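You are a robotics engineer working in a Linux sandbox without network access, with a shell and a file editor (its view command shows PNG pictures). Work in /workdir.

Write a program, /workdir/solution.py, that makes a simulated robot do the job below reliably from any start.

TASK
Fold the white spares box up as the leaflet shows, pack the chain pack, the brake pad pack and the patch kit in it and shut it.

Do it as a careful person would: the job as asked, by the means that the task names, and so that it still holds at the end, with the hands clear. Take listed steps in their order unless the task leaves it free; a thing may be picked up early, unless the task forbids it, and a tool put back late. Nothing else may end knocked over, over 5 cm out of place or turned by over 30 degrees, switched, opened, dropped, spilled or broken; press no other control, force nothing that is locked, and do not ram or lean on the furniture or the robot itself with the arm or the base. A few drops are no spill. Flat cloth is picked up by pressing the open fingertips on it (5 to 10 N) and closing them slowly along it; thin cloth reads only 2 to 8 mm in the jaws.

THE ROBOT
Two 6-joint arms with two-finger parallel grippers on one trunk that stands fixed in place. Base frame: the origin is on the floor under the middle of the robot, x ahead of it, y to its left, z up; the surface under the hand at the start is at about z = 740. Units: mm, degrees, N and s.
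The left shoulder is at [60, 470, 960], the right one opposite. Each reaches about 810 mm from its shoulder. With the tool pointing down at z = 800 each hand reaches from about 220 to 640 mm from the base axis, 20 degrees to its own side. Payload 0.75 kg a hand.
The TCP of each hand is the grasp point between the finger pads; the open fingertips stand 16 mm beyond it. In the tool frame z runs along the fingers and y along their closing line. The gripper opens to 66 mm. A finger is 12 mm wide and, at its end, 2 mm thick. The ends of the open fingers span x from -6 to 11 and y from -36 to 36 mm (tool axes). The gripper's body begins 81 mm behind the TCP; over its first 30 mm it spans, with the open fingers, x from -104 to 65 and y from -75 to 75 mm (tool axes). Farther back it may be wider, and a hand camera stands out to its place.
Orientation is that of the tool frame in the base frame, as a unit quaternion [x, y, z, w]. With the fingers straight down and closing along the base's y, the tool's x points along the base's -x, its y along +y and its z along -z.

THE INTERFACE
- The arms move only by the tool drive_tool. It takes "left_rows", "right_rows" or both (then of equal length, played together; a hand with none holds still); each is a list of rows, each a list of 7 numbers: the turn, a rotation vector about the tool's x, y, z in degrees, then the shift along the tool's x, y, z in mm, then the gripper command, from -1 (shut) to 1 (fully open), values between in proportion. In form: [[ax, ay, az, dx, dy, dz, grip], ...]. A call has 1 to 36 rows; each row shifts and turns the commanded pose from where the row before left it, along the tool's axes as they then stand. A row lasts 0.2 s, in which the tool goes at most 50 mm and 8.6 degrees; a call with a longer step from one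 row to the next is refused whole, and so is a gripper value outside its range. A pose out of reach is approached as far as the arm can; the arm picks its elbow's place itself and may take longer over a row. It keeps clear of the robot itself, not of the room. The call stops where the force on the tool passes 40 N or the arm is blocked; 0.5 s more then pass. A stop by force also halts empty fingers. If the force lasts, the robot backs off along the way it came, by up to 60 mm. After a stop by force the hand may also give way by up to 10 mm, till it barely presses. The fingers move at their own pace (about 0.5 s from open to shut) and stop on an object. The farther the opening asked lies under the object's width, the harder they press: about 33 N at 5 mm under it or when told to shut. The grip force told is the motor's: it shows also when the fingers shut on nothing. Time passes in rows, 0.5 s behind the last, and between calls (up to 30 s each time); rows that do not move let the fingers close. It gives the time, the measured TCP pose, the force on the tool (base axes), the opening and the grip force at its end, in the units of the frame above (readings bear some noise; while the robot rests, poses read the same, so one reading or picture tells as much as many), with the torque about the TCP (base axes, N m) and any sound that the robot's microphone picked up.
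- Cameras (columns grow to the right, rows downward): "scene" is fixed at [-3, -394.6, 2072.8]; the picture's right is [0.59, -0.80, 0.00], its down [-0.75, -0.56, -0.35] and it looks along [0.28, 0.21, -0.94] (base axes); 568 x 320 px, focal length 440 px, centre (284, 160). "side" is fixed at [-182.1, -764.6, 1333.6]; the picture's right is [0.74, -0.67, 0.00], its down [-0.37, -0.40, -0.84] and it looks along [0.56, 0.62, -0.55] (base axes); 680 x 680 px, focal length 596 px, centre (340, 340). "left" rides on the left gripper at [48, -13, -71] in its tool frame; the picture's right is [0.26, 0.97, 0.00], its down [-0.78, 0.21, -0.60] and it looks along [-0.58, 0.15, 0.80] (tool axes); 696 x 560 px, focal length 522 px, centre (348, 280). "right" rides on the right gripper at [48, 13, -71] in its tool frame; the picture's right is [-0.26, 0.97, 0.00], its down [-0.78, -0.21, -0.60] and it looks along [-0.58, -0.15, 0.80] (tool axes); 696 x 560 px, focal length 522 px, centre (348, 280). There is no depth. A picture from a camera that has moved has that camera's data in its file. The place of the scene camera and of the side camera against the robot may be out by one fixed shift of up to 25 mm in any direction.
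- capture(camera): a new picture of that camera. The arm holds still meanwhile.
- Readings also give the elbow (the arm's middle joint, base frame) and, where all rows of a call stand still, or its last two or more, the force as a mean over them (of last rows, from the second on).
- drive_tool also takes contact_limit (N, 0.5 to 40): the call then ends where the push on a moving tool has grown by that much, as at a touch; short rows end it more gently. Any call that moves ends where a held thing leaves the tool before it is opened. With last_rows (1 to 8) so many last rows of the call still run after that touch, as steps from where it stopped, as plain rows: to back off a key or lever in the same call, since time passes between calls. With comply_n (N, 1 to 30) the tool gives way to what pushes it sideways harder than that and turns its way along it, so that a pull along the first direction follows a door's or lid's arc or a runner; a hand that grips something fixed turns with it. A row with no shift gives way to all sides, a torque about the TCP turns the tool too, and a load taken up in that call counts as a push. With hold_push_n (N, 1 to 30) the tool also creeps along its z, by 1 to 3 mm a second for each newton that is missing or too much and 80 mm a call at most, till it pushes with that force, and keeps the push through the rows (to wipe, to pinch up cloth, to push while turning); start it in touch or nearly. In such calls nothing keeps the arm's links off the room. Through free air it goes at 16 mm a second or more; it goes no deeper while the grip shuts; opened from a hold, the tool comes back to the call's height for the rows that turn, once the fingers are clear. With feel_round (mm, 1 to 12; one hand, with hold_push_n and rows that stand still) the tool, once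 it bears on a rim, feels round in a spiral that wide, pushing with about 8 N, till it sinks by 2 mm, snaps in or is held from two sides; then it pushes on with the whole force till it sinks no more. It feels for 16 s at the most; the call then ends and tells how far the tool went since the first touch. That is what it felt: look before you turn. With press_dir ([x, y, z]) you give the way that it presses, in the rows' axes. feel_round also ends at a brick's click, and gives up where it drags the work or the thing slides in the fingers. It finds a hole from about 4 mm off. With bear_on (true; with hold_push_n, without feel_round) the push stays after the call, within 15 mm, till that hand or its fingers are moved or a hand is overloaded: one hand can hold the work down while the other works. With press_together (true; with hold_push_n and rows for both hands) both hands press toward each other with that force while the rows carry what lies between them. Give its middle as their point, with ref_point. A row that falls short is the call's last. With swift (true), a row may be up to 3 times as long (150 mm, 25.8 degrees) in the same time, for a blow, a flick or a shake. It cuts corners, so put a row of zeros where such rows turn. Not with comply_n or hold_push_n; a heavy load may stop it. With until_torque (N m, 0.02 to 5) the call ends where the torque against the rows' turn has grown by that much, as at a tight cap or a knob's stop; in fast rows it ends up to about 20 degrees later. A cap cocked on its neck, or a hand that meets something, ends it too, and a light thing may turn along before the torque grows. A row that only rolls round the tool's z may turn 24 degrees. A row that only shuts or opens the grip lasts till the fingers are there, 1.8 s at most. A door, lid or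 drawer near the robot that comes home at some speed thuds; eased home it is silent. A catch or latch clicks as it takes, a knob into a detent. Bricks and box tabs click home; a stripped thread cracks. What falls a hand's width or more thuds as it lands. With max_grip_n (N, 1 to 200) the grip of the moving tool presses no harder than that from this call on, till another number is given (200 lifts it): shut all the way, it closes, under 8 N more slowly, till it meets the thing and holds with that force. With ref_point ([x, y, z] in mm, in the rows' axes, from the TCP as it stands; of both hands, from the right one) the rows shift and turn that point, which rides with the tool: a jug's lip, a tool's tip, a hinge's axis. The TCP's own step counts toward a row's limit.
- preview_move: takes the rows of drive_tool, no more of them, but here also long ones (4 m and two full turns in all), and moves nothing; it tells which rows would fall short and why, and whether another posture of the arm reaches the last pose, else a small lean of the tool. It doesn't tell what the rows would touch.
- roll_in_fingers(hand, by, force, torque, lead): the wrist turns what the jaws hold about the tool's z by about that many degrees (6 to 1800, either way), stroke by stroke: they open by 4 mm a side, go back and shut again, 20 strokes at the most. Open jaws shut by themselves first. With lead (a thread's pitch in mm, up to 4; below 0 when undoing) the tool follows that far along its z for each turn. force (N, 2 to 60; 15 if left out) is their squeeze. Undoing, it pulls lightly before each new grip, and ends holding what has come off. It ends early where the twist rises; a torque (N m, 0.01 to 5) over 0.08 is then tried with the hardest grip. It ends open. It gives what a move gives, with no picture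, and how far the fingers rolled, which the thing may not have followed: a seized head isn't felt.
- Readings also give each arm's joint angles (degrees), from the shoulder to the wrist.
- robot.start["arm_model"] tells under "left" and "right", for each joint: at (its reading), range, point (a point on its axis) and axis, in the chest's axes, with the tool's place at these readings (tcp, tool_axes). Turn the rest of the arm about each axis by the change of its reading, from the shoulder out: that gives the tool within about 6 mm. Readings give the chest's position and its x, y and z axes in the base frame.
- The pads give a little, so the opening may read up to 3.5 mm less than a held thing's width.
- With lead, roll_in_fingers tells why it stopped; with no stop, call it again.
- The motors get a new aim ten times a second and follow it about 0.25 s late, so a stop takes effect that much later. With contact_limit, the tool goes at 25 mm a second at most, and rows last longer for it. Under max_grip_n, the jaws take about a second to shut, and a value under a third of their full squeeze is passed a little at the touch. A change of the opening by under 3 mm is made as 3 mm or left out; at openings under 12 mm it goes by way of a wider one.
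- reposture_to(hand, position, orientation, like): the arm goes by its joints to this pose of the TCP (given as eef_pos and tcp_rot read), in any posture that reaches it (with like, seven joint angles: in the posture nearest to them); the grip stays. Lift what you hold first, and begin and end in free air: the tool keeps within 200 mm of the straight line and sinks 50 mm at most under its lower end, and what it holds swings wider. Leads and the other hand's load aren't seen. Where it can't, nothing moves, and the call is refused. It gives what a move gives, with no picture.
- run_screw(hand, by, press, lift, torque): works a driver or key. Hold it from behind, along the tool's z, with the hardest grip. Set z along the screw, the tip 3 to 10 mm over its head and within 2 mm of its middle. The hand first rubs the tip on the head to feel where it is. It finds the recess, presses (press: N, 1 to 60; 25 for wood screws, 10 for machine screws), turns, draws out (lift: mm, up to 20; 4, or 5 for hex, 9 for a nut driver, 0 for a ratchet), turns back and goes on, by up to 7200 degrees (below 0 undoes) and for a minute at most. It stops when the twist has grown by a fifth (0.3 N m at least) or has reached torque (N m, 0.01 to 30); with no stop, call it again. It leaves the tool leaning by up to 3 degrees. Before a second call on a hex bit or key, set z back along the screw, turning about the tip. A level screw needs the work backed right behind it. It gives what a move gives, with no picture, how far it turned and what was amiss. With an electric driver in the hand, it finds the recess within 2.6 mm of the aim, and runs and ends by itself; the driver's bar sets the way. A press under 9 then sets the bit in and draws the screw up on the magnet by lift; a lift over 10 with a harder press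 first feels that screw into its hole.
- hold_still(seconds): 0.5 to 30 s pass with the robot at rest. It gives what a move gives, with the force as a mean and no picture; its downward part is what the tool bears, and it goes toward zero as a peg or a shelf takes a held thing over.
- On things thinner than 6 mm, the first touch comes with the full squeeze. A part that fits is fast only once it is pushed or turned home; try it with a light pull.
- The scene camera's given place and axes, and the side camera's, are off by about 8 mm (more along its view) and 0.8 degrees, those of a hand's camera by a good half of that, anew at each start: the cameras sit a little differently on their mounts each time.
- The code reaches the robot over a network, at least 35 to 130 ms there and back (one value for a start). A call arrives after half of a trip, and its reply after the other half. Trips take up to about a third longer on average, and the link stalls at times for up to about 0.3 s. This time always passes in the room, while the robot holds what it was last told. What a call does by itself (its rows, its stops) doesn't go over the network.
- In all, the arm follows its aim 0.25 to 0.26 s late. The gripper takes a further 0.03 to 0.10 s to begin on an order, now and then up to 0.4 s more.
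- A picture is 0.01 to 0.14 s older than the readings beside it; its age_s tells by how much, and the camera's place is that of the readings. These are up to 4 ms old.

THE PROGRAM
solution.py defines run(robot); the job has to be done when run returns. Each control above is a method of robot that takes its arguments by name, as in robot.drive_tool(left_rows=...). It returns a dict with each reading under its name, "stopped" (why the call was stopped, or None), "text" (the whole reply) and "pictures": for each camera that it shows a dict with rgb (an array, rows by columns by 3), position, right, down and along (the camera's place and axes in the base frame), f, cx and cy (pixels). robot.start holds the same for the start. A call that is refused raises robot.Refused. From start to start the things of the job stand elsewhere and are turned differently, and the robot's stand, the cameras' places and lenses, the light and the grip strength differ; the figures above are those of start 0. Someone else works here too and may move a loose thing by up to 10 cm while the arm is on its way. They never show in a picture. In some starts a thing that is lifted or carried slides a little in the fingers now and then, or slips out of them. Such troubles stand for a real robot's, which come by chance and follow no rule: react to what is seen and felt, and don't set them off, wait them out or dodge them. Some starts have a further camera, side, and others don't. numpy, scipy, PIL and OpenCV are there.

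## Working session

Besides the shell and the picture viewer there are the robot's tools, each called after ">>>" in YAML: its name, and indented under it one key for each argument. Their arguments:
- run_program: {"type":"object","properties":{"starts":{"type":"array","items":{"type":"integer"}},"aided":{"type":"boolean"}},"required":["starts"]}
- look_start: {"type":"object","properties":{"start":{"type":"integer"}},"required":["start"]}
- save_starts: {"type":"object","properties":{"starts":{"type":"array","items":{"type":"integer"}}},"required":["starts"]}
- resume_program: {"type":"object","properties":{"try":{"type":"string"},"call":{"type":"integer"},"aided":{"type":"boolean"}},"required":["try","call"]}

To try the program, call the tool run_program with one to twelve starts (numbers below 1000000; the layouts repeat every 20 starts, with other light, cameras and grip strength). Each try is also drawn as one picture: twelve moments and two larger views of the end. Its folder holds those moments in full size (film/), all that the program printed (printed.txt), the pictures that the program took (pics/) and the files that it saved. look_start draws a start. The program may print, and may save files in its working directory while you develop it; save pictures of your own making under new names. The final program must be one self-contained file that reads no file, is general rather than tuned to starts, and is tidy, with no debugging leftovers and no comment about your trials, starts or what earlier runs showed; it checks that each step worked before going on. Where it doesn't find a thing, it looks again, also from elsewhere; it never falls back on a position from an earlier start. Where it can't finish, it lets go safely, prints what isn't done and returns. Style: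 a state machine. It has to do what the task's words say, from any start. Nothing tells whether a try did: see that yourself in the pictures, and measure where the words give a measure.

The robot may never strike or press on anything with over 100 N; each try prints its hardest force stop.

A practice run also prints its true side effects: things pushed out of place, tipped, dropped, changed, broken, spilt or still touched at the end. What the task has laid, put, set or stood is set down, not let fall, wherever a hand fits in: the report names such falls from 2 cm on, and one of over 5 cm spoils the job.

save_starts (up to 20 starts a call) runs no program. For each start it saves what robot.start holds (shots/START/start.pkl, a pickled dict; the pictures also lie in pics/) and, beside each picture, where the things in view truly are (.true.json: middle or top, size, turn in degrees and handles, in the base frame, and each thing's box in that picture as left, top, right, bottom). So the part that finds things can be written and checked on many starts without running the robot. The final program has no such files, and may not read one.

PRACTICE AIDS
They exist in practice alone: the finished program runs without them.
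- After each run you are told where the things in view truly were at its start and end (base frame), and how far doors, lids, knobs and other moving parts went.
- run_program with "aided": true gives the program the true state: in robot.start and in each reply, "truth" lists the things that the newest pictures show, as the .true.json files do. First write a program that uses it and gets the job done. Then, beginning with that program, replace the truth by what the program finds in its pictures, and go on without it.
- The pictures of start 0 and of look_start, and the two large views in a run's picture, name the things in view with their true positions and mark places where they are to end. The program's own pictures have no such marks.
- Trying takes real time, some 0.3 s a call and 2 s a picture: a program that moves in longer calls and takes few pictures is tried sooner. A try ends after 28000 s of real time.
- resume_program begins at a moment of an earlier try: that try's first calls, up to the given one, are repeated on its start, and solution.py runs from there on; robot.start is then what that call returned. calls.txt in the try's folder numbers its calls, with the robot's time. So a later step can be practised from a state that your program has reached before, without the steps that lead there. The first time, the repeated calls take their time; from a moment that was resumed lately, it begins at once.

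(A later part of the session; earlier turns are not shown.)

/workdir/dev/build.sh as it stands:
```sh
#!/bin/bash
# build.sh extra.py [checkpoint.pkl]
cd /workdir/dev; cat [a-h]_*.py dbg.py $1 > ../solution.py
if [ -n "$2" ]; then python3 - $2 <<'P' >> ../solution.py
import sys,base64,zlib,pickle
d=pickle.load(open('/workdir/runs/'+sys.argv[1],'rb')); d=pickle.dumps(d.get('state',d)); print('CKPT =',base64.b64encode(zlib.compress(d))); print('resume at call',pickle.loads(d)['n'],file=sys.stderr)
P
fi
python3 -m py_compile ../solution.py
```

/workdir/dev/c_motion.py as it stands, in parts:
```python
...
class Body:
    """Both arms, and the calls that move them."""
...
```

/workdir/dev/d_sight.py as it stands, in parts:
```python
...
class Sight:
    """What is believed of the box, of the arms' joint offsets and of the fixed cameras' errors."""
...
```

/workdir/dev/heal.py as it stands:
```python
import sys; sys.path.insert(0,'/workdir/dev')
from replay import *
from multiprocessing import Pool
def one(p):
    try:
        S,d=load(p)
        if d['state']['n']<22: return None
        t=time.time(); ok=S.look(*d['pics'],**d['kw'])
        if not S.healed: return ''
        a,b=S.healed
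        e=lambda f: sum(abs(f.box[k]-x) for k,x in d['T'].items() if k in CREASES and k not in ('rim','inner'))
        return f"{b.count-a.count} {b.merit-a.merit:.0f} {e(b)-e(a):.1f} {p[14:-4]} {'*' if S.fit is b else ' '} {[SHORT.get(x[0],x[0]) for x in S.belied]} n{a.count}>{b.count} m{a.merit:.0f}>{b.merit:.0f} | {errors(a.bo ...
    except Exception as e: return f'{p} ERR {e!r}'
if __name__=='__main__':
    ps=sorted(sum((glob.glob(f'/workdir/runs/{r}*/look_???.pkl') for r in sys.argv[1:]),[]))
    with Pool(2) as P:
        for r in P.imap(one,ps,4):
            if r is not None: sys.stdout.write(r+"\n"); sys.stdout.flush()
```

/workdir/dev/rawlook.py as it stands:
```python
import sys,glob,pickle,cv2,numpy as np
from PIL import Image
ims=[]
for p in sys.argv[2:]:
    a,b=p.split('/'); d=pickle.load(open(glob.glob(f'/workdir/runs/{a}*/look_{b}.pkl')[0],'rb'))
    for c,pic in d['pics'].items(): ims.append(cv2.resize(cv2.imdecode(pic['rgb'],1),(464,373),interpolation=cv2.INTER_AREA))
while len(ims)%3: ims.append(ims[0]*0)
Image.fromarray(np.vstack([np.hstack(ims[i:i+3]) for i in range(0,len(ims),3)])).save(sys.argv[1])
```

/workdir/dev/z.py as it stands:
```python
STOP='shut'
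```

```bash
cd /workdir/dev; kill -- -$(cat /tmp/bash_jobs.1000/feff8f2db041/pid); ps aux | grep -c '[h]eal.py'; wc -l /tmp/heal.txt; grep -F '*' /tmp/heal.txt | cut -c1-190
```

```text
3
1713 /tmp/heal.txt
16 34 -8.0 089_start12/look_254 * ['FFE'] n88>104 m82>115 | x+8.0 y+4.9 FFE+8.3 | x+8.1 y+5.1
21 37 -7.9 089_start12/look_277 * ['FFE'] n177>198 m179>216 | x+8.4 y+3.5 FFE+8.1 | x+8.4 y+3.7
15 33 -6.3 089_start12/look_354 * ['FFE'] n93>108 m70>103 | x+6.8 y+4.9 NBE+3.3 rim-7.0 FFE+7.0 inner+6.5 | x+7.0 y+4.6 NBE+3.3 rim-7.0 inner+6.5
13 29 -4.4 089_start12/look_365 * ['FFE'] n67>80 m47>76 | x+7.7 y+3.7 NBE+2.9 rim-6.4 FFE+5.9 inner+4.6 | x+7.7 y+3.7 NBE+2.9 rim-6.3 inner+4.6
18 41 -4.2 089_start12/look_372 * ['FFE'] n305>323 m281>321 | x+7.5 y+3.8 NBE+3.2 rim-6.9 FFE+5.7 inner+5.2 | x+7.6 y+3.9 NBE+3.1 rim-6.9 inner+5.1
14 32 -4.2 089_start12/look_374 * ['FFE'] n67>81 m48>80 | x+7.6 y+3.9 NBE+3.2 rim-6.9 FFE+5.7 inner+5.2 | x+7.5 y+3.9 NBE+3.2 rim-6.9 inner+5.2
33 64 -22.1 089_start27/look_104 * ['FFE', 'FBE'] n343>376 m317>381 | x+4.7 y+2.2 FFE+24.1 FBE+24.0 | x+4.7 y+2.4 FBE+24.0
29 50 -26.9 089_start27/look_113 * ['FFE', 'FBE'] n285>314 m276>326 | x+5.1 y+2.4 FFE+24.1 FBE+24.2 | x+5.2 y+2.5 FBE+18.9
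34 51 -27.3 089_start27/look_122 * ['FFE', 'FBE'] n311>345 m294>345 | x+5.2 y+2.6 FFE+23.9 FBE+24.4 | x+5.3 y+2.7 FFE+2.6 FBE+18.4
24 50 -21.6 089_start27/look_133 * ['FFE', 'FBE'] n322>346 m305>354 | x+4.9 y+2.9 FFE+23.8 FBE+24.4 | x+4.9 y+2.8 FBE+24.4
24 34 -24.0 089_start27/look_135 * ['FBE'] n132>156 m118>152 | x+4.9 y+3.1 FFE+23.8 FBE+24.4 | x+4.9 y+3.0 FFE+23.8
80 121 -46.1 089_start27/look_142 * ['FFE', 'FBE'] n330>410 m287>408 | x+4.8 y+2.9 FFE+23.7 FBE+24.5 | x+5.0 y+2.6
15 28 -6.9 098_start1/look_225 * ['FFE'] n80>95 m70>97 | NFE-4.2 FFE+7.2 | NFE-4.1
18 40 -6.2 098_start1/look_275 * ['FFE'] n87>105 m64>104 | NFE-2.9 rim-8.9 inner+8.6 FFE+7.3 | NFE-2.9 rim-8.5 inner+8.2
23 46 -5.4 098_start1/look_293 * ['FFE'] n307>330 m282>328 | NFE-2.6 rim-4.2 inner+2.7 FFE+6.9 | rim-4.3 inner+2.7
13 30 -5.6 098_start1/look_295 * ['FFE'] n69>82 m53>83 | NFE-2.5 rim-4.4 inner+3.1 FFE+6.8 | NFE-2.5 rim-4.4 inner+3.0
29 70 11.4 098_start19/look_210 * ['front', 'inner', 'FFE'] n609>638 m442>512 | NS-3.8 back-3.6 FS-6.3 | front+10.4 inner+3.3 back-3.6 FS-7.8
21 45 -19.8 098_start3/look_086 * ['FBE'] n353>374 m326>371 | y-2.3 FBE+20.3 | y-2.3
27 42 -23.2 098_start3/look_088 * ['FBE'] n129>156 m111>152 | y-2.2 FFE+23.0 FBE+23.5 | y-2.2 FFE+23.0
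78 115 -44.6 098_start3/look_094 * ['FFE', 'FBE'] n396>474 m360>475 | y-2.2 FFE+22.9 FBE+23.0 | y-2.5
28 41 -21.3 098_start3/look_103 * ['FFE', 'FBE'] n341>369 m326>368 | y-2.6 FFE+22.9 FBE+23.1 | y-2.8 FBE+23.8
29 42 -21.9 098_start3/look_112 * ['FFE', 'FBE'] n302>331 m285>327 | y-2.5 FFE+22.9 FBE+23.2 | y-2.6 FBE+23.1
29 61 -21.4 098_start3/look_122 * ['FFE', 'FBE'] n312>341 m293>353 | y-2.6 FFE+22.8 FBE+23.1 | y-2.9 FBE+23.1
22 47 -21.6 098_start3/look_133 * ['FFE', 'FBE'] n343>365 m322>370 | y-2.4 FFE+22.7 FBE+23.0 | y-2.6 FBE+23.0
69 114 -44.5 098_start3/look_142 * ['FFE', 'FBE'] n339>408 m298>412 | y-2.9 FFE+22.6 FBE+22.8 | y-3.1
33 53 -44.2 098_start3/look_152 * ['FFE', 'FBE'] n200>233 m173>226 | y-2.9 FFE+22.6 FBE+22.7 | y-2.9
```

```bash
cd /workdir/dev; ps aux | grep '[h]eal.py' | awk '{print $2}' | xargs -r kill; echo "STOP='done'" > z.py; ./build.sh z.py
```

```text
(no output)
```

>>> run_program:
  starts: [39,22,24,25,26,23,32,41]
  aided: true

```text
start 39: the program ran to its end; ended at 1546 s after 626 calls; force stops 0; side effects: none; picture: runs/100_start39/film.png
truly, at the start (base frame, mm): white spares box middle [366.0, -224.0, 741.0], turned -180.0 degrees; chain pack middle [461.0, 97.0, 759.0], turned -106.0 degrees; white spares box inside top [366.0, -225.0, 743.0], turned -180.0 degrees; brake pad pack middle [377.0, 123.0, 758.0], turned -110.0 degrees; patch kit middle [296.0, 149.0, 758.0], turned -113.0 degrees; spares board middle [377.0, 123.0, 744.0], turned -108.0 degrees; white spares box front wall middle [366.0, -115.0, 741.0], turned to -0.0 degrees (shut 90.0, open 0.0); white spares box wall top middle [366.0, -85.0, 741.0], turned to -0.0 degrees (shut 90.0, open 0.0); white spares box right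 front ear middle [243.0, -116.0, 741.0], turned to -0.0 degrees (shut 90.0, open 0.0); white spares box right side middle [243.0, -224.0, 741.0], turned to 0.0 degrees (shut 90.0, open 0.0); white spares box inner wall middle [365.0, -56.0, 741.0], turned to -0.0 degrees (shut 90.0, open 0.0); white spares box left front ear middle [489.0, -116.0, 741.0], turned to -0.0 degrees (shut 90.0, open 0.0); white spares box back wall middle [366.0, -332.0, 741.0], turned to -0.0 degrees (shut 90.0, open 0.0); white spares box left side middle [489.0, -223.0, 741.0], turned to 0.0 degrees (shut 90.0, open 0.0); white spares box right back ear middle [243.0, -331.0, 741.0], turned to 0.0 degrees (shut 90.0, open 0.0); white spares box left back ear middle [489.0, -331.0, 741.0], turned to 0.0 degrees (shut 90.0, open 0.0)
truly, at the end (base frame, mm): white spares box middle [356.0, -113.0, 741.0], turned 178.0 degrees; chain pack middle [408.0, -116.0, 753.0], turned -94.0 degrees; white spares box inside top [356.0, -114.0, 743.0], turned 178.0 degrees; brake pad pack middle [298.0, -102.0, 752.0], turned -90.0 degrees; patch kit middle [352.0, -104.0, 752.0], turned -91.0 degrees; white spares box back wall middle [354.0, -196.0, 768.0], turned to 87.3 degrees (shut 90.0, open 0.0); white spares box right back ear middle [287.0, -189.0, 768.0], turned to 89.4 degrees (shut 90.0, open 0.0); spares board middle [377.0, 123.0, 744.0], turned -108.0 degrees; white spares box left back ear middle [421.0, -193.0, 768.0], turned to 89.5 degrees (shut 90.0, open 0.0); white spares box lid middle [356.0, -120.0, 800.0], turned to 88.2 degrees (shut 90.0, open 0.0); white spares box right lid wing middle [266.0, -113.0, 780.0], turned to 94.9 degrees (shut 90.0, open 0.0); white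 spares box wall top middle [358.0, -34.0, 795.0], turned to 83.1 degrees (shut 90.0, open 0.0); white spares box right side middle [259.0, -110.0, 768.0], turned to 89.5 degrees (shut 90.0, open 0.0); white spares box left lid wing middle [446.0, -118.0, 780.0], turned to 94.7 degrees (shut 90.0, open 0.0); white spares box lid flap middle [358.0, -43.0, 784.0], turned to 90.5 degrees (shut 90.0, open 0.0); white spares box right front ear middle [291.0, -32.0, 768.0], turned to 89.6 degrees (shut 90.0, open 0.0)
truly, parts that move: white spares box front wall turns from 90 (shut) to 0 (open) degrees: -0 at the start, -2.6 to 90.6 on the way, 89.5 at the end; white spares box wall top turns from 90 (shut) to 0 (open) degrees: -0 at the start, -0.1 to 126.8 on the way, 83.1 at the end; white spares box right front ear turns from 90 (shut) to 0 (open) degrees: -0 at the start, -19.5 to 150.5 on the way, 89.6 at the end; white spares box right side turns from 90 (shut) to 0 (open) degrees: 0 at the start, 0 to 144.8 on the way, 89.5 at the end; white spares box inner wall turns from 90 (shut) to 0 (open) degrees: -0 at the start, -0 to 105 on the way, 96 at the end; white spares box left front ear turns from 90 (shut) to 0 (open) degrees: -0 at the start, -49.4 to 149.6 on the way, 89.6 at the end; white spares box back wall turns from 90 (shut) to 0 (open) degrees: -0 at the start, -3.2 to 90.5 on the way, 87.3 at the end; white spares box left side turns from 90 (shut) to 0 (open) degrees: 0 at the start, 0 to 153.6 on the way, 90.6 at the end
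The box is folded, packed and shut.

start 22: the program ran to its end; ended at 1441 s after 575 calls; force stops 0; side effects: none; picture: runs/100_start22/film.png
truly, at the start (base frame, mm): white spares box middle [361.0, -222.0, 741.0], turned -175.0 degrees; chain pack middle [466.0, 124.0, 759.0], turned -79.0 degrees; white spares box inside top [361.0, -224.0, 743.0], turned -175.0 degrees; brake pad pack middle [380.0, 109.0, 758.0], turned -82.0 degrees; patch kit middle [296.0, 95.0, 758.0], turned -86.0 degrees; spares board middle [380.0, 109.0, 744.0], turned -80.0 degrees; white spares box inner wall middle [348.0, -55.0, 741.0], turned to -0.0 degrees (shut 90.0, open 0.0); white spares box wall top middle [350.0, -85.0, 741.0], turned to -0.0 degrees (shut 90.0, open 0.0); white spares box front wall middle [353.0, -114.0, 741.0], turned to -0.0 degrees (shut 90.0, open 0.0); white spares box right side middle [238.0, -232.0, 741.0], turned to 0.0 degrees (shut 90.0, open 0.0); white spares box back wall middle [370.0, -330.0, 741.0], turned to -0.0 degrees (shut 90.0, open 0.0); white spares box left side middle [484.0, -212.0, 741.0], turned to 0.0 degrees (shut 90.0, open 0.0); white spares box right front ear middle [230.0, -125.0, 741.0], turned to -0.0 degrees (shut 90.0, open 0.0); white spares box right back ear middle [247.0, -339.0, 741.0], turned to 0.0 degrees (shut 90.0, open 0.0); white spares box left front ear middle [475.0, -105.0, 741.0], turned to -0.0 degrees (shut 90.0, open 0.0); white spares box left back ear middle [492.0, -320.0, 741.0], turned to 0.0 degrees (shut 90.0, open 0.0)
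truly, at the end (base frame, mm): white spares box middle [342.0, -121.0, 741.0], turned 176.0 degrees; chain pack middle [393.0, -124.0, 753.0], turned -95.0 degrees; brake pad pack middle [287.0, -109.0, 752.0], turned -95.0 degrees; patch kit middle [339.0, -114.0, 752.0], turned -95.0 degrees; white spares box back wall middle [336.0, -203.0, 768.0], turned to 87.8 degrees (shut 90.0, open 0.0); white spares box right back ear middle [269.0, -193.0, 768.0], turned to 91.1 degrees (shut 90.0, open 0.0); white spares box left back ear middle [403.0, -204.0, 768.0], turned to 89.6 degrees (shut 90.0, open 0.0); spares board middle [380.0, 109.0, 744.0], turned -80.0 degrees; white spares box lid middle [342.0, -128.0, 794.0], turned to 92.3 degrees (shut 90.0, open 0.0); white spares box right lid wing middle [254.0, -118.0, 774.0], turned to 100.5 degrees (shut 90.0, open 0.0); white spares box wall top middle [348.0, -43.0, 795.0], turned to 83.7 degrees (shut 90.0, open 0.0); white spares box right side middle [246.0, -114.0, 768.0], turned to 89.6 degrees (shut 90.0, open 0.0); white spares box left lid wing middle [431.0, -131.0, 774.0], turned to 97.5 degrees (shut 90.0, open 0.0); white spares box left side middle [438.0, -128.0, 768.0], turned to 90.4 degrees (shut 90.0, open 0.0); white spares box right front ear middle [281.0, -38.0, 768.0], turned to 89.6 degrees (shut 90.0, open 0.0); white spares box front wall middle [348.0, -39.0, 768.0], turned to 89.5 degrees (shut 90.0, open 0.0)
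truly, parts that move: white spares box inner wall turns from 90 (shut) to 0 (open) degrees: -0 at the start, -0 to 109.9 on the way, 95.5 at the end; white spares box wall top turns from 90 (shut) to 0 (open) degrees: -0 at the start, -0.1 to 133.7 on the way, 83.7 at the end; white spares box front wall turns from 90 (shut) to 0 (open) degrees: -0 at the start, -2.8 to 90.6 on the way, 89.5 at the end; white spares box right side turns from 90 (shut) to 0 (open) degrees: 0 at the start, 0 to 145.5 on the way, 89.6 at the end; white spares box back wall turns from 90 (shut) to 0 (open) degrees: -0 at the start, -0.8 to 90.6 on the way, 87.8 at the end; white spares box left side turns from 90 (shut) to 0 (open) degrees: 0 at the start, 0 to 148.2 on the way, 90.4 at the end; white spares box right front ear turns from 90 (shut) to 0 (open) degrees: -0 at the start, -21.4 to 150.5 on the way, 89.6 at the end; white spares box right back ear turns from 90 (shut) to 0 (open) degrees: 0 at the start, -21.6 to 158 on the way, 91.1 at the end
The box is folded, packed and shut.

start 24: the program ran to its end; ended at 1383 s after 553 calls; force stops 0; side effects: none; picture: runs/100_start24/film.png
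truly, at the start (base frame, mm): white spares box middle [393.0, -241.0, 741.0], turned -169.0 degrees; chain pack middle [471.0, 88.0, 759.0], turned -78.0 degrees; white spares box inside top [394.0, -242.0, 743.0], turned -169.0 degrees; brake pad pack middle [385.0, 72.0, 758.0], turned -82.0 degrees; patch kit middle [301.0, 57.0, 758.0], turned -85.0 degrees; spares board middle [385.0, 72.0, 744.0], turned -80.0 degrees; white spares box inner wall middle [360.0, -76.0, 741.0], turned to -0.0 degrees (shut 90.0, open 0.0); white spares box wall top middle [366.0, -105.0, 741.0], turned to -0.0 degrees (shut 90.0, open 0.0); white spares box front wall middle [372.0, -134.0, 741.0], turned to -0.0 degrees (shut 90.0, open 0.0); white spares box right front ear middle [251.0, -160.0, 741.0], turned to -0.0 degrees (shut 90.0, open 0.0); white spares box right side middle [272.0, -265.0, 741.0], turned to 0.0 degrees (shut 90.0, open 0.0); white spares box left front ear middle [492.0, -111.0, 741.0], turned to -0.0 degrees (shut 90.0, open 0.0); white spares box right back ear middle [294.0, -370.0, 741.0], turned to 0.0 degrees (shut 90.0, open 0.0); white spares box back wall middle [415.0, -347.0, 741.0], turned to -0.0 degrees (shut 90.0, open 0.0); white spares box left side middle [514.0, -216.0, 741.0], turned to 0.0 degrees (shut 90.0, open 0.0); white spares box left back ear middle [535.0, -321.0, 741.0], turned to 0.0 degrees (shut 90.0, open 0.0)
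truly, at the end (base frame, mm): white spares box middle [352.0, -117.0, 741.0], turned 177.0 degrees; chain pack middle [406.0, -122.0, 753.0], turned -93.0 degrees; white spares box inside top [351.0, -119.0, 743.0], turned 177.0 degrees; brake pad pack middle [297.0, -105.0, 752.0], turned -92.0 degrees; patch kit middle [350.0, -110.0, 752.0], turned -94.0 degrees; white spares box back wall middle [347.0, -200.0, 768.0], turned to 87.8 degrees (shut 90.0, open 0.0); white spares box right back ear middle [280.0, -192.0, 768.0], turned to 90.2 degrees (shut 90.0, open 0.0); white spares box left back ear middle [415.0, -199.0, 768.0], turned to 90.4 degrees (shut 90.0, open 0.0); white spares box lid middle [351.0, -124.0, 793.0], turned to 93.1 degrees (shut 90.0, open 0.0); spares board middle [385.0, 72.0, 744.0], turned -80.0 degrees; white spares box right lid wing middle [262.0, -117.0, 773.0], turned to 96.2 degrees (shut 90.0, open 0.0); white spares box right side middle [255.0, -112.0, 768.0], turned to 89.6 degrees (shut 90.0, open 0.0); white spares box wall top middle [356.0, -39.0, 795.0], turned to 89.5 degrees (shut 90.0, open 0.0); white spares box left lid wing middle [442.0, -126.0, 773.0], turned to 92.1 degrees (shut 90.0, open 0.0); white spares box right front ear middle [288.0, -35.0, 768.0], turned to 89.6 degrees (shut 90.0, open 0.0); white spares box left side middle [448.0, -122.0, 768.0], turned to 89.6 degrees (shut 90.0, open 0.0)
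truly, parts that move: white spares box inner wall turns from 90 (shut) to 0 (open) degrees: -0 at the start, -0 to 103.3 on the way, 89.8 at the end; white spares box wall top turns from 90 (shut) to 0 (open) degrees: -0 at the start, -0.1 to 131.3 on the way, 89.5 at the end; white spares box front wall turns from 90 (shut) to 0 (open) degrees: -0 at the start, -1.7 to 90.5 on the way, 89.5 at the end; white spares box right front ear turns from 90 (shut) to 0 (open) degrees: -0 at the start, -23 to 149.5 on the way, 89.6 at the end; white spares box right side turns from 90 (shut) to 0 (open) degrees: 0 at the start, 0 to 146.1 on the way, 89.6 at the end; white spares box left front ear turns from 90 (shut) to 0 (open) degrees: -0 at the start, -23.1 to 150.2 on the way, 89.6 at the end; white spares box right back ear turns from 90 (shut) to 0 (open) degrees: 0 at the start, -23.3 to 157.8 on the way, 90.2 at the end; white spares box back wall turns from 90 (shut) to 0 (open) degrees: -0 at the start, -1.2 to 90.5 on the way, 87.8 at the end
The box is folded, packed and shut.

start 25: the program ran to its end; ended at 1400 s after 575 calls; force stops 0; side effects: none; picture: runs/100_start25/film.png
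truly, at the start (base frame, mm): white spares box middle [453.0, -96.0, 741.0], turned -169.0 degrees; chain pack middle [480.0, 256.0, 759.0], turned -94.0 degrees; white spares box inside top [453.0, -98.0, 743.0], turned -169.0 degrees; brake pad pack middle [392.0, 264.0, 758.0], turned -97.0 degrees; patch kit middle [308.0, 272.0, 758.0], turned -101.0 degrees; white spares box right front ear middle [312.0, -13.0, 741.0], turned to -0.0 degrees (shut 90.0, open 0.0); white spares box right side middle [332.0, -119.0, 741.0], turned to 0.0 degrees (shut 90.0, open 0.0); spares board middle [392.0, 264.0, 744.0], turned -95.0 degrees; white spares box front wall middle [432.0, 10.0, 741.0], turned to -0.0 degrees (shut 90.0, open 0.0); white spares box wall top middle [427.0, 40.0, 741.0], turned to -0.0 degrees (shut 90.0, open 0.0); white spares box inner wall middle [421.0, 68.0, 741.0], turned to -0.0 degrees (shut 90.0, open 0.0); white spares box right back ear middle [352.0, -225.0, 741.0], turned to 0.0 degrees (shut 90.0, open 0.0); white spares box back wall middle [473.0, -203.0, 741.0], turned to -0.0 degrees (shut 90.0, open 0.0); white spares box left front ear middle [553.0, 32.0, 741.0], turned to -0.0 degrees (shut 90.0, open 0.0); white spares box left side middle [574.0, -73.0, 741.0], turned to 0.0 degrees (shut 90.0, open 0.0); white spares box right lid wing middle [382.0, -328.0, 741.0], turned to 0.0 degrees (shut 90.0, open 0.0)
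truly, at the end (base frame, mm): white spares box middle [343.0, -126.0, 741.0], turned 177.0 degrees; chain pack middle [397.0, -133.0, 753.0], turned -94.0 degrees; white spares box inside top [343.0, -128.0, 743.0], turned 177.0 degrees; brake pad pack middle [289.0, -116.0, 752.0], turned -92.0 degrees; patch kit middle [342.0, -120.0, 752.0], turned -93.0 degrees; white spares box back wall middle [338.0, -209.0, 768.0], turned to 87.8 degrees (shut 90.0, open 0.0); white spares box right back ear middle [271.0, -200.0, 768.0], turned to 90.6 degrees (shut 90.0, open 0.0); white spares box left back ear middle [405.0, -209.0, 768.0], turned to 89.6 degrees (shut 90.0, open 0.0); spares board middle [392.0, 264.0, 744.0], turned -95.0 degrees; white spares box lid middle [342.0, -133.0, 793.0], turned to 93.5 degrees (shut 90.0, open 0.0); white spares box right lid wing middle [253.0, -125.0, 772.0], turned to 97.8 degrees (shut 90.0, open 0.0); white spares box right side middle [246.0, -121.0, 768.0], turned to 89.7 degrees (shut 90.0, open 0.0); white spares box left lid wing middle [432.0, -136.0, 772.0], turned to 96.3 degrees (shut 90.0, open 0.0); white spares box wall top middle [347.0, -48.0, 795.0], turned to 84.3 degrees (shut 90.0, open 0.0); white spares box left side middle [439.0, -132.0, 768.0], turned to 90.2 degrees (shut 90.0, open 0.0); white spares box right front ear middle [280.0, -44.0, 768.0], turned to 89.6 degrees (shut 90.0, open 0.0)
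truly, parts that move: white spares box right front ear turns from 90 (shut) to 0 (open) degrees: -0 at the start, -25.4 to 150.3 on the way, 89.6 at the end; white spares box right side turns from 90 (shut) to 0 (open) degrees: 0 at the start, 0 to 147 on the way, 89.7 at the end; white spares box front wall turns from 90 (shut) to 0 (open) degrees: -0 at the start, -2.5 to 90.6 on the way, 89.5 at the end; white spares box wall top turns from 90 (shut) to 0 (open) degrees: -0 at the start, -0.1 to 136.5 on the way, 84.3 at the end; white spares box inner wall turns from 90 (shut) to 0 (open) degrees: -0 at the start, -0 to 108 on the way, 94.9 at the end; white spares box right back ear turns from 90 (shut) to 0 (open) degrees: 0 at the start, -25.7 to 158.3 on the way, 90.6 at the end; white spares box back wall turns from 90 (shut) to 0 (open) degrees: -0 at the start, -0.5 to 90.5 on the way, 87.8 at the end; white spares box left front ear turns from 90 (shut) to 0 (open) degrees: -0 at the start, -40.4 to 150.7 on the way, 89.6 at the end
The box is folded, packed and shut.

start 26: the program ran to its end; ended at 1427 s after 570 calls; force stops 0; side effects: none; picture: runs/100_start26/film.png
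truly, at the start (base frame, mm): white spares box middle [384.0, -226.0, 741.0], turned 176.0 degrees; chain pack middle [500.0, 50.0, 759.0], turned -97.0 degrees; white spares box inside top [384.0, -228.0, 743.0], turned 176.0 degrees; brake pad pack middle [413.0, 63.0, 758.0], turned -100.0 degrees; patch kit middle [328.0, 76.0, 758.0], turned -104.0 degrees; spares board middle [413.0, 63.0, 744.0], turned -98.0 degrees; white spares box inner wall middle [396.0, -59.0, 741.0], turned to -0.0 degrees (shut 90.0, open 0.0); white spares box wall top middle [394.0, -88.0, 741.0], turned to -0.0 degrees (shut 90.0, open 0.0); white spares box right side middle [262.0, -218.0, 741.0], turned to 0.0 degrees (shut 90.0, open 0.0); white spares box right front ear middle [269.0, -111.0, 741.0], turned to -0.0 degrees (shut 90.0, open 0.0); white spares box front wall middle [392.0, -118.0, 741.0], turned to -0.0 degrees (shut 90.0, open 0.0); white spares box back wall middle [377.0, -334.0, 741.0], turned to -0.0 degrees (shut 90.0, open 0.0); white spares box right back ear middle [255.0, -325.0, 741.0], turned to 0.0 degrees (shut 90.0, open 0.0); white spares box lid middle [370.0, -437.0, 741.0], turned to 0.0 degrees (shut 90.0, open 0.0); white spares box right lid wing middle [258.0, -433.0, 741.0], turned to 0.0 degrees (shut 90.0, open 0.0); white spares box left side middle [507.0, -234.0, 741.0], turned to 0.0 degrees (shut 90.0, open 0.0)
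truly, at the end (base frame, mm): white spares box middle [349.0, -117.0, 741.0], turned 179.0 degrees; chain pack middle [402.0, -116.0, 753.0], turned -91.0 degrees; white spares box inside top [349.0, -119.0, 743.0], turned 179.0 degrees; brake pad pack middle [294.0, -110.0, 752.0], turned -90.0 degrees; patch kit middle [348.0, -110.0, 752.0], turned -91.0 degrees; white spares box back wall middle [348.0, -200.0, 768.0], turned to 87.7 degrees (shut 90.0, open 0.0); white spares box right back ear middle [281.0, -195.0, 768.0], turned to 90.0 degrees (shut 90.0, open 0.0); white spares box left back ear middle [415.0, -196.0, 768.0], turned to 89.6 degrees (shut 90.0, open 0.0); white spares box lid middle [349.0, -124.0, 794.0], turned to 92.9 degrees (shut 90.0, open 0.0); white spares box right lid wing middle [258.0, -120.0, 773.0], turned to 94.6 degrees (shut 90.0, open 0.0); spares board middle [413.0, 63.0, 744.0], turned -98.0 degrees; white spares box right side middle [252.0, -116.0, 768.0], turned to 89.6 degrees (shut 90.0, open 0.0); white spares box wall top middle [350.0, -39.0, 795.0], turned to 83.8 degrees (shut 90.0, open 0.0); white spares box left lid wing middle [439.0, -122.0, 773.0], turned to 93.5 degrees (shut 90.0, open 0.0); white spares box left side middle [445.0, -118.0, 768.0], turned to 89.8 degrees (shut 90.0, open 0.0); white spares box right front ear middle [282.0, -38.0, 768.0], turned to 89.6 degrees (shut 90.0, open 0.0)
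truly, parts that move: white spares box inner wall turns from 90 (shut) to 0 (open) degrees: -0 at the start, -0 to 107.1 on the way, 95.4 at the end; white spares box wall top turns from 90 (shut) to 0 (open) degrees: -0 at the start, -0.1 to 133.7 on the way, 83.8 at the end; white spares box right side turns from 90 (shut) to 0 (open) degrees: 0 at the start, 0 to 148.2 on the way, 89.6 at the end; white spares box right front ear turns from 90 (shut) to 0 (open) degrees: -0 at the start, -27.9 to 154.3 on the way, 89.6 at the end; white spares box front wall turns from 90 (shut) to 0 (open) degrees: -0 at the start, -3.6 to 90.5 on the way, 89.5 at the end; white spares box back wall turns from 90 (shut) to 0 (open) degrees: -0 at the start, -2.9 to 90.5 on the way, 87.7 at the end; white spares box right back ear turns from 90 (shut) to 0 (open) degrees: 0 at the start, -28.3 to 158 on the way, 90 at the end; white spares box lid turns from 90 (shut) to 0 (open) degrees: 0 at the start, -0.3 to 93.2 on the way, 92.9 at the end
The box is folded, packed and shut.

start 23: the program ran to its end; ended at 1488 s after 611 calls; force stops 0; side effects: none; picture: runs/100_start23/film.png
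truly, at the start (base frame, mm): white spares box middle [412.0, -222.0, 741.0], turned 174.0 degrees; chain pack middle [454.0, 134.0, 759.0], turned -82.0 degrees; white spares box inside top [411.0, -224.0, 743.0], turned 174.0 degrees; brake pad pack middle [366.0, 124.0, 758.0], turned -86.0 degrees; patch kit middle [282.0, 115.0, 758.0], turned -89.0 degrees; white spares box right side middle [289.0, -209.0, 741.0], turned to 0.0 degrees (shut 90.0, open 0.0); white spares box right front ear middle [301.0, -102.0, 741.0], turned to -0.0 degrees (shut 90.0, open 0.0); white spares box front wall middle [423.0, -114.0, 741.0], turned to -0.0 degrees (shut 90.0, open 0.0); white spares box wall top middle [426.0, -85.0, 741.0], turned to -0.0 degrees (shut 90.0, open 0.0); spares board middle [366.0, 124.0, 744.0], turned -84.0 degrees; white spares box right back ear middle [278.0, -316.0, 741.0], turned to 0.0 degrees (shut 90.0, open 0.0); white spares box inner wall middle [430.0, -55.0, 741.0], turned to -0.0 degrees (shut 90.0, open 0.0); white spares box back wall middle [400.0, -330.0, 741.0], turned to -0.0 degrees (shut 90.0, open 0.0); white spares box left side middle [534.0, -235.0, 741.0], turned to 0.0 degrees (shut 90.0, open 0.0); white spares box left front ear middle [545.0, -128.0, 741.0], turned to -0.0 degrees (shut 90.0, open 0.0); white spares box right lid wing middle [277.0, -423.0, 741.0], turned to 0.0 degrees (shut 90.0, open 0.0)
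truly, at the end (base frame, mm): white spares box middle [353.0, -125.0, 741.0], turned 178.0 degrees; chain pack middle [400.0, -128.0, 753.0], turned -93.0 degrees; white spares box inside top [353.0, -127.0, 743.0], turned 178.0 degrees; brake pad pack middle [292.0, -112.0, 752.0], turned -92.0 degrees; patch kit middle [345.0, -118.0, 752.0], turned -92.0 degrees; white spares box back wall middle [350.0, -208.0, 768.0], turned to 87.8 degrees (shut 90.0, open 0.0); white spares box right back ear middle [283.0, -201.0, 768.0], turned to 89.8 degrees (shut 90.0, open 0.0); spares board middle [366.0, 124.0, 744.0], turned -84.0 degrees; white spares box left back ear middle [417.0, -206.0, 768.0], turned to 89.5 degrees (shut 90.0, open 0.0); white spares box lid middle [353.0, -132.0, 791.0], turned to 94.7 degrees (shut 90.0, open 0.0); white spares box right lid wing middle [263.0, -126.0, 771.0], turned to 95.4 degrees (shut 90.0, open 0.0); white spares box right side middle [256.0, -121.0, 768.0], turned to 89.7 degrees (shut 90.0, open 0.0); white spares box wall top middle [356.0, -47.0, 795.0], turned to 82.9 degrees (shut 90.0, open 0.0); white spares box left lid wing middle [443.0, -133.0, 771.0], turned to 93.4 degrees (shut 90.0, open 0.0); white spares box left side middle [449.0, -129.0, 768.0], turned to 90.4 degrees (shut 90.0, open 0.0); white spares box right front ear middle [289.0, -44.0, 768.0], turned to 89.6 degrees (shut 90.0, open 0.0)
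truly, parts that move: white spares box right side turns from 90 (shut) to 0 (open) degrees: 0 at the start, 0 to 149.7 on the way, 89.7 at the end; white spares box right front ear turns from 90 (shut) to 0 (open) degrees: -0 at the start, -34.2 to 150.3 on the way, 89.6 at the end; white spares box front wall turns from 90 (shut) to 0 (open) degrees: -0 at the start, -3.8 to 90.5 on the way, 89.5 at the end; white spares box wall top turns from 90 (shut) to 0 (open) degrees: -0 at the start, -0.1 to 134 on the way, 82.9 at the end; white spares box right back ear turns from 90 (shut) to 0 (open) degrees: 0 at the start, -34.7 to 157.3 on the way, 89.8 at the end; white spares box inner wall turns from 90 (shut) to 0 (open) degrees: -0 at the start, -0 to 106.8 on the way, 96.3 at the end; white spares box back wall turns from 90 (shut) to 0 (open) degrees: -0 at the start, -0.8 to 90.6 on the way, 87.8 at the end; white spares box left side turns from 90 (shut) to 0 (open) degrees: 0 at the start, 0 to 156.7 on the way, 90.4 at the end
The box is folded, packed and shut.

start 32: the program ran to its end; ended at 1488 s after 612 calls; force stops 0; side effects: none; picture: runs/100_start32/film.png
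truly, at the start (base frame, mm): white spares box middle [422.0, -221.0, 741.0], turned 177.0 degrees; chain pack middle [494.0, 67.0, 759.0], turned -102.0 degrees; white spares box inside top [422.0, -222.0, 743.0], turned 177.0 degrees; brake pad pack middle [408.0, 87.0, 758.0], turned -105.0 degrees; patch kit middle [326.0, 106.0, 758.0], turned -109.0 degrees; white spares box back wall middle [416.0, -329.0, 741.0], turned to -0.0 degrees (shut 90.0, open 0.0); spares board middle [408.0, 87.0, 744.0], turned -103.0 degrees; white spares box left side middle [545.0, -227.0, 741.0], turned to 0.0 degrees (shut 90.0, open 0.0); white spares box left back ear middle [539.0, -335.0, 741.0], turned to 0.0 degrees (shut 90.0, open 0.0); white spares box right side middle [299.0, -214.0, 741.0], turned to 0.0 degrees (shut 90.0, open 0.0); white spares box front wall middle [428.0, -113.0, 741.0], turned to -0.0 degrees (shut 90.0, open 0.0); white spares box right back ear middle [293.0, -321.0, 741.0], turned to 0.0 degrees (shut 90.0, open 0.0); white spares box wall top middle [429.0, -83.0, 741.0], turned to -0.0 degrees (shut 90.0, open 0.0); white spares box lid middle [410.0, -432.0, 741.0], turned to 0.0 degrees (shut 90.0, open 0.0); white spares box left front ear middle [551.0, -120.0, 741.0], turned to -0.0 degrees (shut 90.0, open 0.0); white spares box right front ear middle [305.0, -106.0, 741.0], turned to -0.0 degrees (shut 90.0, open 0.0)
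truly, at the end (base frame, mm): white spares box middle [345.0, -129.0, 741.0], turned 177.0 degrees; chain pack middle [398.0, -130.0, 753.0], turned -93.0 degrees; white spares box inside top [345.0, -131.0, 743.0], turned 177.0 degrees; brake pad pack middle [289.0, -117.0, 752.0], turned -91.0 degrees; patch kit middle [343.0, -122.0, 752.0], turned -91.0 degrees; white spares box back wall middle [341.0, -212.0, 768.0], turned to 87.8 degrees (shut 90.0, open 0.0); white spares box right back ear middle [274.0, -205.0, 768.0], turned to 89.5 degrees (shut 90.0, open 0.0); white spares box left back ear middle [408.0, -211.0, 768.0], turned to 89.7 degrees (shut 90.0, open 0.0); white spares box lid middle [344.0, -136.0, 792.0], turned to 94.3 degrees (shut 90.0, open 0.0); spares board middle [408.0, 87.0, 744.0], turned -103.0 degrees; white spares box right lid wing middle [254.0, -130.0, 771.0], turned to 95.3 degrees (shut 90.0, open 0.0); white spares box right side middle [248.0, -125.0, 768.0], turned to 89.7 degrees (shut 90.0, open 0.0); white spares box wall top middle [348.0, -51.0, 795.0], turned to 84.0 degrees (shut 90.0, open 0.0); white spares box left lid wing middle [437.0, -138.0, 771.0], turned to 88.2 degrees (shut 90.0, open 0.0); white spares box left side middle [441.0, -134.0, 768.0], turned to 89.7 degrees (shut 90.0, open 0.0); white spares box right front ear middle [281.0, -48.0, 768.0], turned to 89.6 degrees (shut 90.0, open 0.0)
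truly, parts that move: white spares box back wall turns from 90 (shut) to 0 (open) degrees: -0 at the start, -0.9 to 90.5 on the way, 87.8 at the end; white spares box left side turns from 90 (shut) to 0 (open) degrees: 0 at the start, 0 to 148.2 on the way, 89.7 at the end; white spares box left back ear turns from 90 (shut) to 0 (open) degrees: 0 at the start, -28 to 155.8 on the way, 89.7 at the end; white spares box right side turns from 90 (shut) to 0 (open) degrees: 0 at the start, 0 to 147.5 on the way, 89.7 at the end; white spares box front wall turns from 90 (shut) to 0 (open) degrees: -0 at the start, -3.2 to 90.5 on the way, 89.5 at the end; white spares box right back ear turns from 90 (shut) to 0 (open) degrees: 0 at the start, -27.4 to 158.3 on the way, 89.5 at the end; white spares box wall top turns from 90 (shut) to 0 (open) degrees: -0 at the start, -0.1 to 134.1 on the way, 84 at the end; white spares box lid turns from 90 (shut) to 0 (open) degrees: 0 at the start, -0.3 to 94.3 on the way, 94.3 at the end
The box is folded, packed and shut.

start 41: the program ran to its end; ended at 1343 s after 555 calls; force stops 0; side effects: none; picture: runs/100_start41/film.png
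truly, at the start (base frame, mm): white spares box middle [431.0, -94.0, 741.0], turned 152.0 degrees; chain pack middle [488.0, 261.0, 759.0], turned -96.0 degrees; white spares box inside top [430.0, -96.0, 743.0], turned 152.0 degrees; brake pad pack middle [400.0, 273.0, 758.0], turned -99.0 degrees; patch kit middle [316.0, 284.0, 758.0], turned -103.0 degrees; spares board middle [400.0, 273.0, 744.0], turned -97.0 degrees; white spares box right side middle [322.0, -37.0, 741.0], turned to 0.0 degrees (shut 90.0, open 0.0); white spares box right back ear middle [272.0, -132.0, 741.0], turned to 0.0 degrees (shut 90.0, open 0.0); white spares box right front ear middle [372.0, 58.0, 741.0], turned to -0.0 degrees (shut 90.0, open 0.0); white spares box back wall middle [380.0, -190.0, 741.0], turned to -0.0 degrees (shut 90.0, open 0.0); white spares box front wall middle [481.0, 2.0, 741.0], turned to -0.0 degrees (shut 90.0, open 0.0); white spares box right lid wing middle [231.0, -231.0, 741.0], turned to 0.0 degrees (shut 90.0, open 0.0); white spares box wall top middle [495.0, 28.0, 741.0], turned to -0.0 degrees (shut 90.0, open 0.0); white spares box inner wall middle [509.0, 54.0, 741.0], turned to -0.0 degrees (shut 90.0, open 0.0); white spares box lid middle [332.0, -281.0, 741.0], turned to -0.0 degrees (shut 90.0, open 0.0); white spares box left side middle [540.0, -152.0, 741.0], turned to 0.0 degrees (shut 90.0, open 0.0)
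truly, at the end (base frame, mm): white spares box middle [348.0, -121.0, 741.0], turned 178.0 degrees; chain pack middle [401.0, -125.0, 753.0], turned -92.0 degrees; white spares box inside top [348.0, -123.0, 743.0], turned 178.0 degrees; brake pad pack middle [293.0, -111.0, 752.0], turned -91.0 degrees; patch kit middle [346.0, -113.0, 752.0], turned -92.0 degrees; white spares box back wall middle [345.0, -204.0, 768.0], turned to 87.7 degrees (shut 90.0, open 0.0); white spares box right back ear middle [278.0, -197.0, 768.0], turned to 89.7 degrees (shut 90.0, open 0.0); white spares box left back ear middle [412.0, -202.0, 768.0], turned to 89.6 degrees (shut 90.0, open 0.0); spares board middle [400.0, 273.0, 744.0], turned -97.0 degrees; white spares box lid middle [348.0, -128.0, 793.0], turned to 93.5 degrees (shut 90.0, open 0.0); white spares box right lid wing middle [257.0, -123.0, 772.0], turned to 93.1 degrees (shut 90.0, open 0.0); white spares box right side middle [251.0, -118.0, 768.0], turned to 89.6 degrees (shut 90.0, open 0.0); white spares box wall top middle [351.0, -43.0, 795.0], turned to 84.8 degrees (shut 90.0, open 0.0); white spares box left lid wing middle [438.0, -128.0, 772.0], turned to 94.1 degrees (shut 90.0, open 0.0); white spares box left side middle [444.0, -124.0, 768.0], turned to 90.5 degrees (shut 90.0, open 0.0); white spares box right front ear middle [283.0, -41.0, 768.0], turned to 89.6 degrees (shut 90.0, open 0.0)
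truly, parts that move: white spares box right side turns from 90 (shut) to 0 (open) degrees: 0 at the start, 0 to 147.3 on the way, 89.6 at the end; white spares box right back ear turns from 90 (shut) to 0 (open) degrees: 0 at the start, -26.8 to 158.3 on the way, 89.7 at the end; white spares box right front ear turns from 90 (shut) to 0 (open) degrees: -0 at the start, -26.5 to 149.9 on the way, 89.6 at the end; white spares box back wall turns from 90 (shut) to 0 (open) degrees: -0 at the start, -0.9 to 90.6 on the way, 87.7 at the end; white spares box front wall turns from 90 (shut) to 0 (open) degrees: -0 at the start, -1.9 to 90.5 on the way, 89.5 at the end; white spares box right lid wing turns from 90 (shut) to 0 (open) degrees: 0 at the start, 0 to 157.4 on the way, 93.1 at the end; white spares box wall top turns from 90 (shut) to 0 (open) degrees: -0 at the start, -0.1 to 132.8 on the way, 84.8 at the end; white spares box inner wall turns from 90 (shut) to 0 (open) degrees: -0 at the start, -0 to 105.7 on the way, 94.4 at the end
The box is folded, packed and shut.
```

```bash
cd /workdir/dev; for s in 39 22 24 25 26 23 32 41; do echo "-- $s"; grep -E '!!|\(force\)|NOFIT' ../runs/100_start$s/log.txt | cut -c1-220; grep -E 'fold_ flap|raise|shut_' ../runs/100_start$s/log.txt | cut -c1-200; done
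```

```text
-- 39
472 fold_ flap  > flap=81  a38 pk132 136/g28/N0/A-40/F19
513 raise  > back=42  90,12,80/y-119 [-4. -0.]
587 shut_  > back=89 lid=87 flap=91 | 1:90,61,80/y-119  2:90,61,119/y-119 3:87,83,104/y-119 4:89,89,91/y-119 merits 298 195 218 213 330 <591lr back+13 lid-10 flap-9 >
605 shut_  > y=-113 NBE=89 FBE=90 |||||| 1:86,68,81/y-110 y-5 back+5 lid-4 2:85,69,120/y-110 3:87,84,115/y-113 4:88,93,87/y-113 merits 336 195 210 207 329 merits 408 408 <612lr lid+6 > merits 418 419 
-- 22
454 fold_ flap  > y=-131 flap=80  a35 pk132 135/g25/N0/A-33/F21
494 raise  > back=42  91,14,80/y-128 [-4. -0.]
569 shut_  > back=88 lid=92 flap=88 | 1:91,66,80/y-126 x+7 flap-3 2:88,69,118/y-126 3:88,86,120/y-126 4:90,92,88/y-121 merits 293 197 190 174 241
-- 24
432 fold_ flap  > flap=76  a32 pk132 129/g24/N0/A-30/F21
472 raise  > back=42  90,13,76/y-119 [-2.  0.]
547 shut_  > inner=90 rim=90 back=87 lid=93 flap=87 | 1:90,65,76/y-117 x-7 flap-2 2:86,71,110/y-117 3:86,84,113/y-119 4:87,93,87/y-117 merits 338 213 208 203 294
-- 25
514  >  | chl1.20 [1. 6. 0.] 0 chl1.04 [2. 5. 0.] 0 err [-0.1 -0.6  0.9] g51.7 chr0.85 [5. 2. 0.] 1 brl1.15 [1. 5. 0.] -0 brl1.21 [2. 5. 0.] 0 g0.0N0 !! the brake pad pack is not squarely between the fingers
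442 fold_ flap  > flap=75  a35 pk132 128/g26/N0/A-31/F21
478 raise  > back=42  90,13,75/y-128 [-2.  0.]
569 shut_  > NS=90 back=87 lid=94 flap=86 | 1:90,66,75/y-124  2:86,72,114/y-124 3:87,88,91/y-126 4:87,94,86/y-126 merits 312 142 142 149 239
-- 26
180 fold_ NFE  > NFE=78 | !! the card is not between the fingers
448 fold_ flap  > flap=79  a34 pk132 134/g24/N0/A-33/F23
487 raise  > back=42  90,13,79/y-120 [-3.  0.]
562 shut_  > back=88 NBE=90 lid=93 flap=87 || 1:90,66,79/y-119 NBE+6 2:88,70,118/y-119 3:87,85,116/y-119 4:89,93,87/y-117 merits 297 192 191 163 315 <569lr NBE+9 flap-15 >
-- 23
562  >  | chl0.97 [1. 1. 0.] -0 chl1.19 [ 0. -0.  0.] -0 err [-0.8 -0.5 -2.4] g51.5 chr0.99 [-2. -1.  0.] -0 brl1.31 [1. 0. 0.] -0 brl1.33 [1. 0. 0.] -0 err [-1.9  0.8 -0.6] g46.8 brr1.28 [-2.  1.  0.] -0 pal1.10 [1. 1. 
471 fold_ flap  > flap=73  a32 pk132 124/g25/N0/A-30/F23
511 raise  > back=42  91,15,73/y-123 [-3.  2.]
603 shut_  > NBE=90 back=88 lid=95 flap=85 || 1:91,67,73/y-121  2:86,73,110/y-121 3:86,89,90/y-125 4:86,95,85/y-125 merits 226 138 136 126 252 <607lr flap-18 >
-- 32
566  >  | chl1.18 [6. 4. 0.] 1 chl1.18 [6. 4. 0.] 0 err [1.1 0.1 1.5] g51.4 chr1.00 [6. 5. 0.] -0 brl1.31 [7. 4. 0.] 0 brl1.36 [6. 3. 0.] 0 err [-0.2 -1.4  6.2] g47.0 brr1.31 [6. 6. 0.] 1 pal1.00 [5. 4. 0.] 0 pal1.16 [6.
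475 fold_ flap  > y=-133 flap=76  a35 pk132 130/g26/N0/A-32/F19
515 raise  > back=42  90,13,74/y-128 [-3.  0.]
606 shut_  > back=87 lid=94 flap=86 | 1:90,67,74/y-126  2:86,73,114/y-126 3:87,88,95/y-129 4:87,94,86/y-129 merits 304 147 155 153 218
-- 41
439 fold_ flap  > flap=77  a36 pk132 130/g27/N0/A-34/F25
476 raise  > back=42  91,13,76/y-126 [-2. -0.]
549 shut_  > back=88 lid=94 flap=86 | 1:90,65,76/y-121 flap-2 2:90,66,119/y-121 3:87,85,114/y-123 4:89,93,87/y-121 merits 288 169 160 158 193
```

```bash
cd /workdir/dev; grep -hE 'fold_ (FW|NW)' ../runs/100_start*/log.txt ../runs/098_start*/log.txt | sed -E 's/^[0-9]+ fold_ //; s/(x|y|yaw)=-?[0-9]+ //g; s/\/N.*//; s/ +> +/ /' | cut -c1-50 | paste - - - | column -t -s$'\t'; grep -hE '^[0-9]+  >.*!!' ../runs/100_start{25,23,32}/log.txt | sed -E 's/.*(.{230}!!.{60}).*/\1/'
```

```text
514  >  | chl1.20 [1. 6. 0.] 0 chl1.04 [2. 5. 0.] 0 err [-0.1 -0.6  0.9] g51.7 chr0.85 [5. 2. 0.] 1 brl1.15 [1. 5. 0.] -0 brl1.21 [2. 5. 0.] 0 g0.0N0 !! the brake pad pack is not squarely between the fingers
562  >  | chl0.97 [1. 1. 0.] -0 chl1.19 [ 0. -0.  0.] -0 err [-0.8 -0.5 -2.4] g51.5 chr0.99 [-2. -1.  0.] -0 brl1.31 [1. 0. 0.] -0 brl1.33 [1. 0. 0.] -0 err [-1.9  0.8 -0.6] g46.8 brr1.28 [-2.  1.  0.] -0 pal1.10 [1. 1. 0.] -0 pal1.10 [0. 0. 0.] -0 (left the tool) g0.0N0 !! the patch kit is not squarely between the fingers
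| chl1.18 [6. 4. 0.] 1 chl1.18 [6. 4. 0.] 0 err [1.1 0.1 1.5] g51.4 chr1.00 [6. 5. 0.] -0 brl1.31 [7. 4. 0.] 0 brl1.36 [6. 3. 0.] 0 err [-0.2 -1.4  6.2] g47.0 brr1.31 [6. 6. 0.] 1 pal1.00 [5. 4. 0.] 0 pal1.16 [6. 4. 0.] 0 g0.0N13 !! the patch kit is not squarely between the fingers <569lr inbash: column: command not found
```

```bash
cd /workdir/dev; grep -hE 'fold_ (FW|NW)' ../runs/100_start*/log.txt ../runs/098_start*/log.txt | sed -E 's/^[0-9]+ fold_ //; s/(x|y|yaw)=-?[0-9]+ //g; s/\/N.*//; s/ +> +/ /; s/[FN]W//g; s/\|//g; s/ +/ /g' | cut -c1-40 | tr '\n' ';'; echo; for s in 25 23 32; do grep -h '== shut' ../runs/100_start$s/log.txt | cut -c1-200; n=$(grep -E '^[0-9]+  >.*!!' ../runs/100_start$s/log.txt | cut -d' ' -f1); sed -n "$((n-12)),$((n))p" ../runs/100_start$s/calls.txt | awk '{printf "%s:%s:%s ",$1,$2,substr($4,1,4)}'; echo; done; cat ../runs/100_start32/printed.txt
```

```text
 =84 a29 pk150 142/g18; =98 a50 pk163 164/g26; =86 a33 pk150 146/g20; =96 a50 pk163 161/g26; =99 a50 pk166 164/g25; =101 HEAL a50 pk169 169/g25; =56 (left the tool) a28 pk150 97/g15; =94 a40 pk163 158/g21; =88 a35 pk150 148/g21; =97 a50 pk163 161/g26; =93 a49 pk160 156/g27; =85 a33 pk150 144/g20; =97 a50 pk163 162/g26; =88 a36 pk150 147/g22; =97 a50 pk163 162/g26; =84 a35 pk150 141/g21; =96 a50 pk163 161/g26; =99 a50 pk166 165/g25; =94 a39 pk160 158/g20; =84 a35 pk150 141/g22; =95 a50 pk163 159/g26; =89 a34 pk150 150/g21; =84 a33 pk150 142/g21; =97 a50 pk163 162/g26; =96 a50 pk160 160/g27; =88 a36 pk150 149/g21; =96 a50 pk163 161/g27; =95 a47 pk160 159/g25; =94 a37 pk160 157/g19; =94 a48 pk160 158/g26; =84 a33 pk150 141/g20; =96 a50 pk163 160/g26; =85 a31 pk150 142/g19; =96 a50 pk163 161/g27; =88 a33 pk150 148/g20; =97 a50 pk163 162/g26; =95 a46 pk160 159/g25; =86 a33 pk150 145/g21; =97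 a50 pk163 162/g26; =95 a48 pk160 160/g26; =79 a33 pk150 134/g20; =96 a50 pk163 160/g26; =96 a47 pk160 160/g25; =86 a33 pk150 145/g20; =97 a50 pk163 162/g26; =84 a28 pk150 141/g17; =97 a50 pk163 162/g26; =82 a36 pk150 138/g22; =95 a50 pk163 159/g26; =83 a36 pk150 140/g22; =96 a50 pk163 160/g27; =87 a34 pk150 147/g20; =96 a50 pk163 161/g27;
== shut @552 t=1300 brl1.22 [0. 5. 0.] -0 brl1.27 [1. 5. 0.] 0 err [1.4 1.1 1.1] g46.9 brr1.06 [4. 1. 0.] 0 pal1.02 [0. 6. 0.] 0 pal1.12 [1. 3. 0.] 0 err [ 1.6 -1.5  3.8] g35.4 par0.95 [5. 2. 0.] 0 ch
502:1228.8:driv 503:1228.9:capt 504:1230.8:driv 505:1230.8:capt 506:1233.0:driv 507:1234.3:driv 508:1235.4:hold 509:1236.5:hold 510:1237.5:hold 511:1238.6:hold 512:1240.2:driv 513:1241.0:repo 514:1241.8:repo 
== shut @586 t=1386 pal1.09 [1. 0. 0.] -0 pal1.12 [ 0. -0.  0.] -0 err [ 0.9 -1.7  5. ] g35.4 par1.10 [-2. -1.  0.] -0 chr0.96 [-2. -1.  0.] 0 brr1.22 [-3. -1.  0.] -0 par1.10 [-2. -1.  0.] -0
550:1331.4:capt 551:1331.6:capt 552:1335.7:driv 553:1335.7:capt 554:1337.0:driv 555:1337.1:capt 556:1339.2:driv 557:1340.6:driv 558:1342.7:driv 559:1343.7:driv 560:1345.2:driv 561:1346.0:repo 562:1346.8:repo 
== shut @589 t=1388 pal1.09 [5. 5. 0.] -1 pal1.11 [7. 5. 0.] -1 err [ 2.4 -3.9  5. ] g35.1 par1.12 [5. 5. 0.] -0 chr0.99 [5. 5. 0.] 0 brr1.28 [5. 5. 0.] 0 par1.12 [5. 5. 0.] -0
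554:1338.8:capt 555:1339.1:capt 556:1341.8:driv 557:1341.8:capt 558:1344.1:driv 559:1344.2:capt 560:1346.2:driv 561:1347.5:driv 562:1348.7:hold 563:1349.7:hold 564:1351.3:driv 565:1352.2:repo 566:1352.9:repo 
The box is folded, packed and shut.
```

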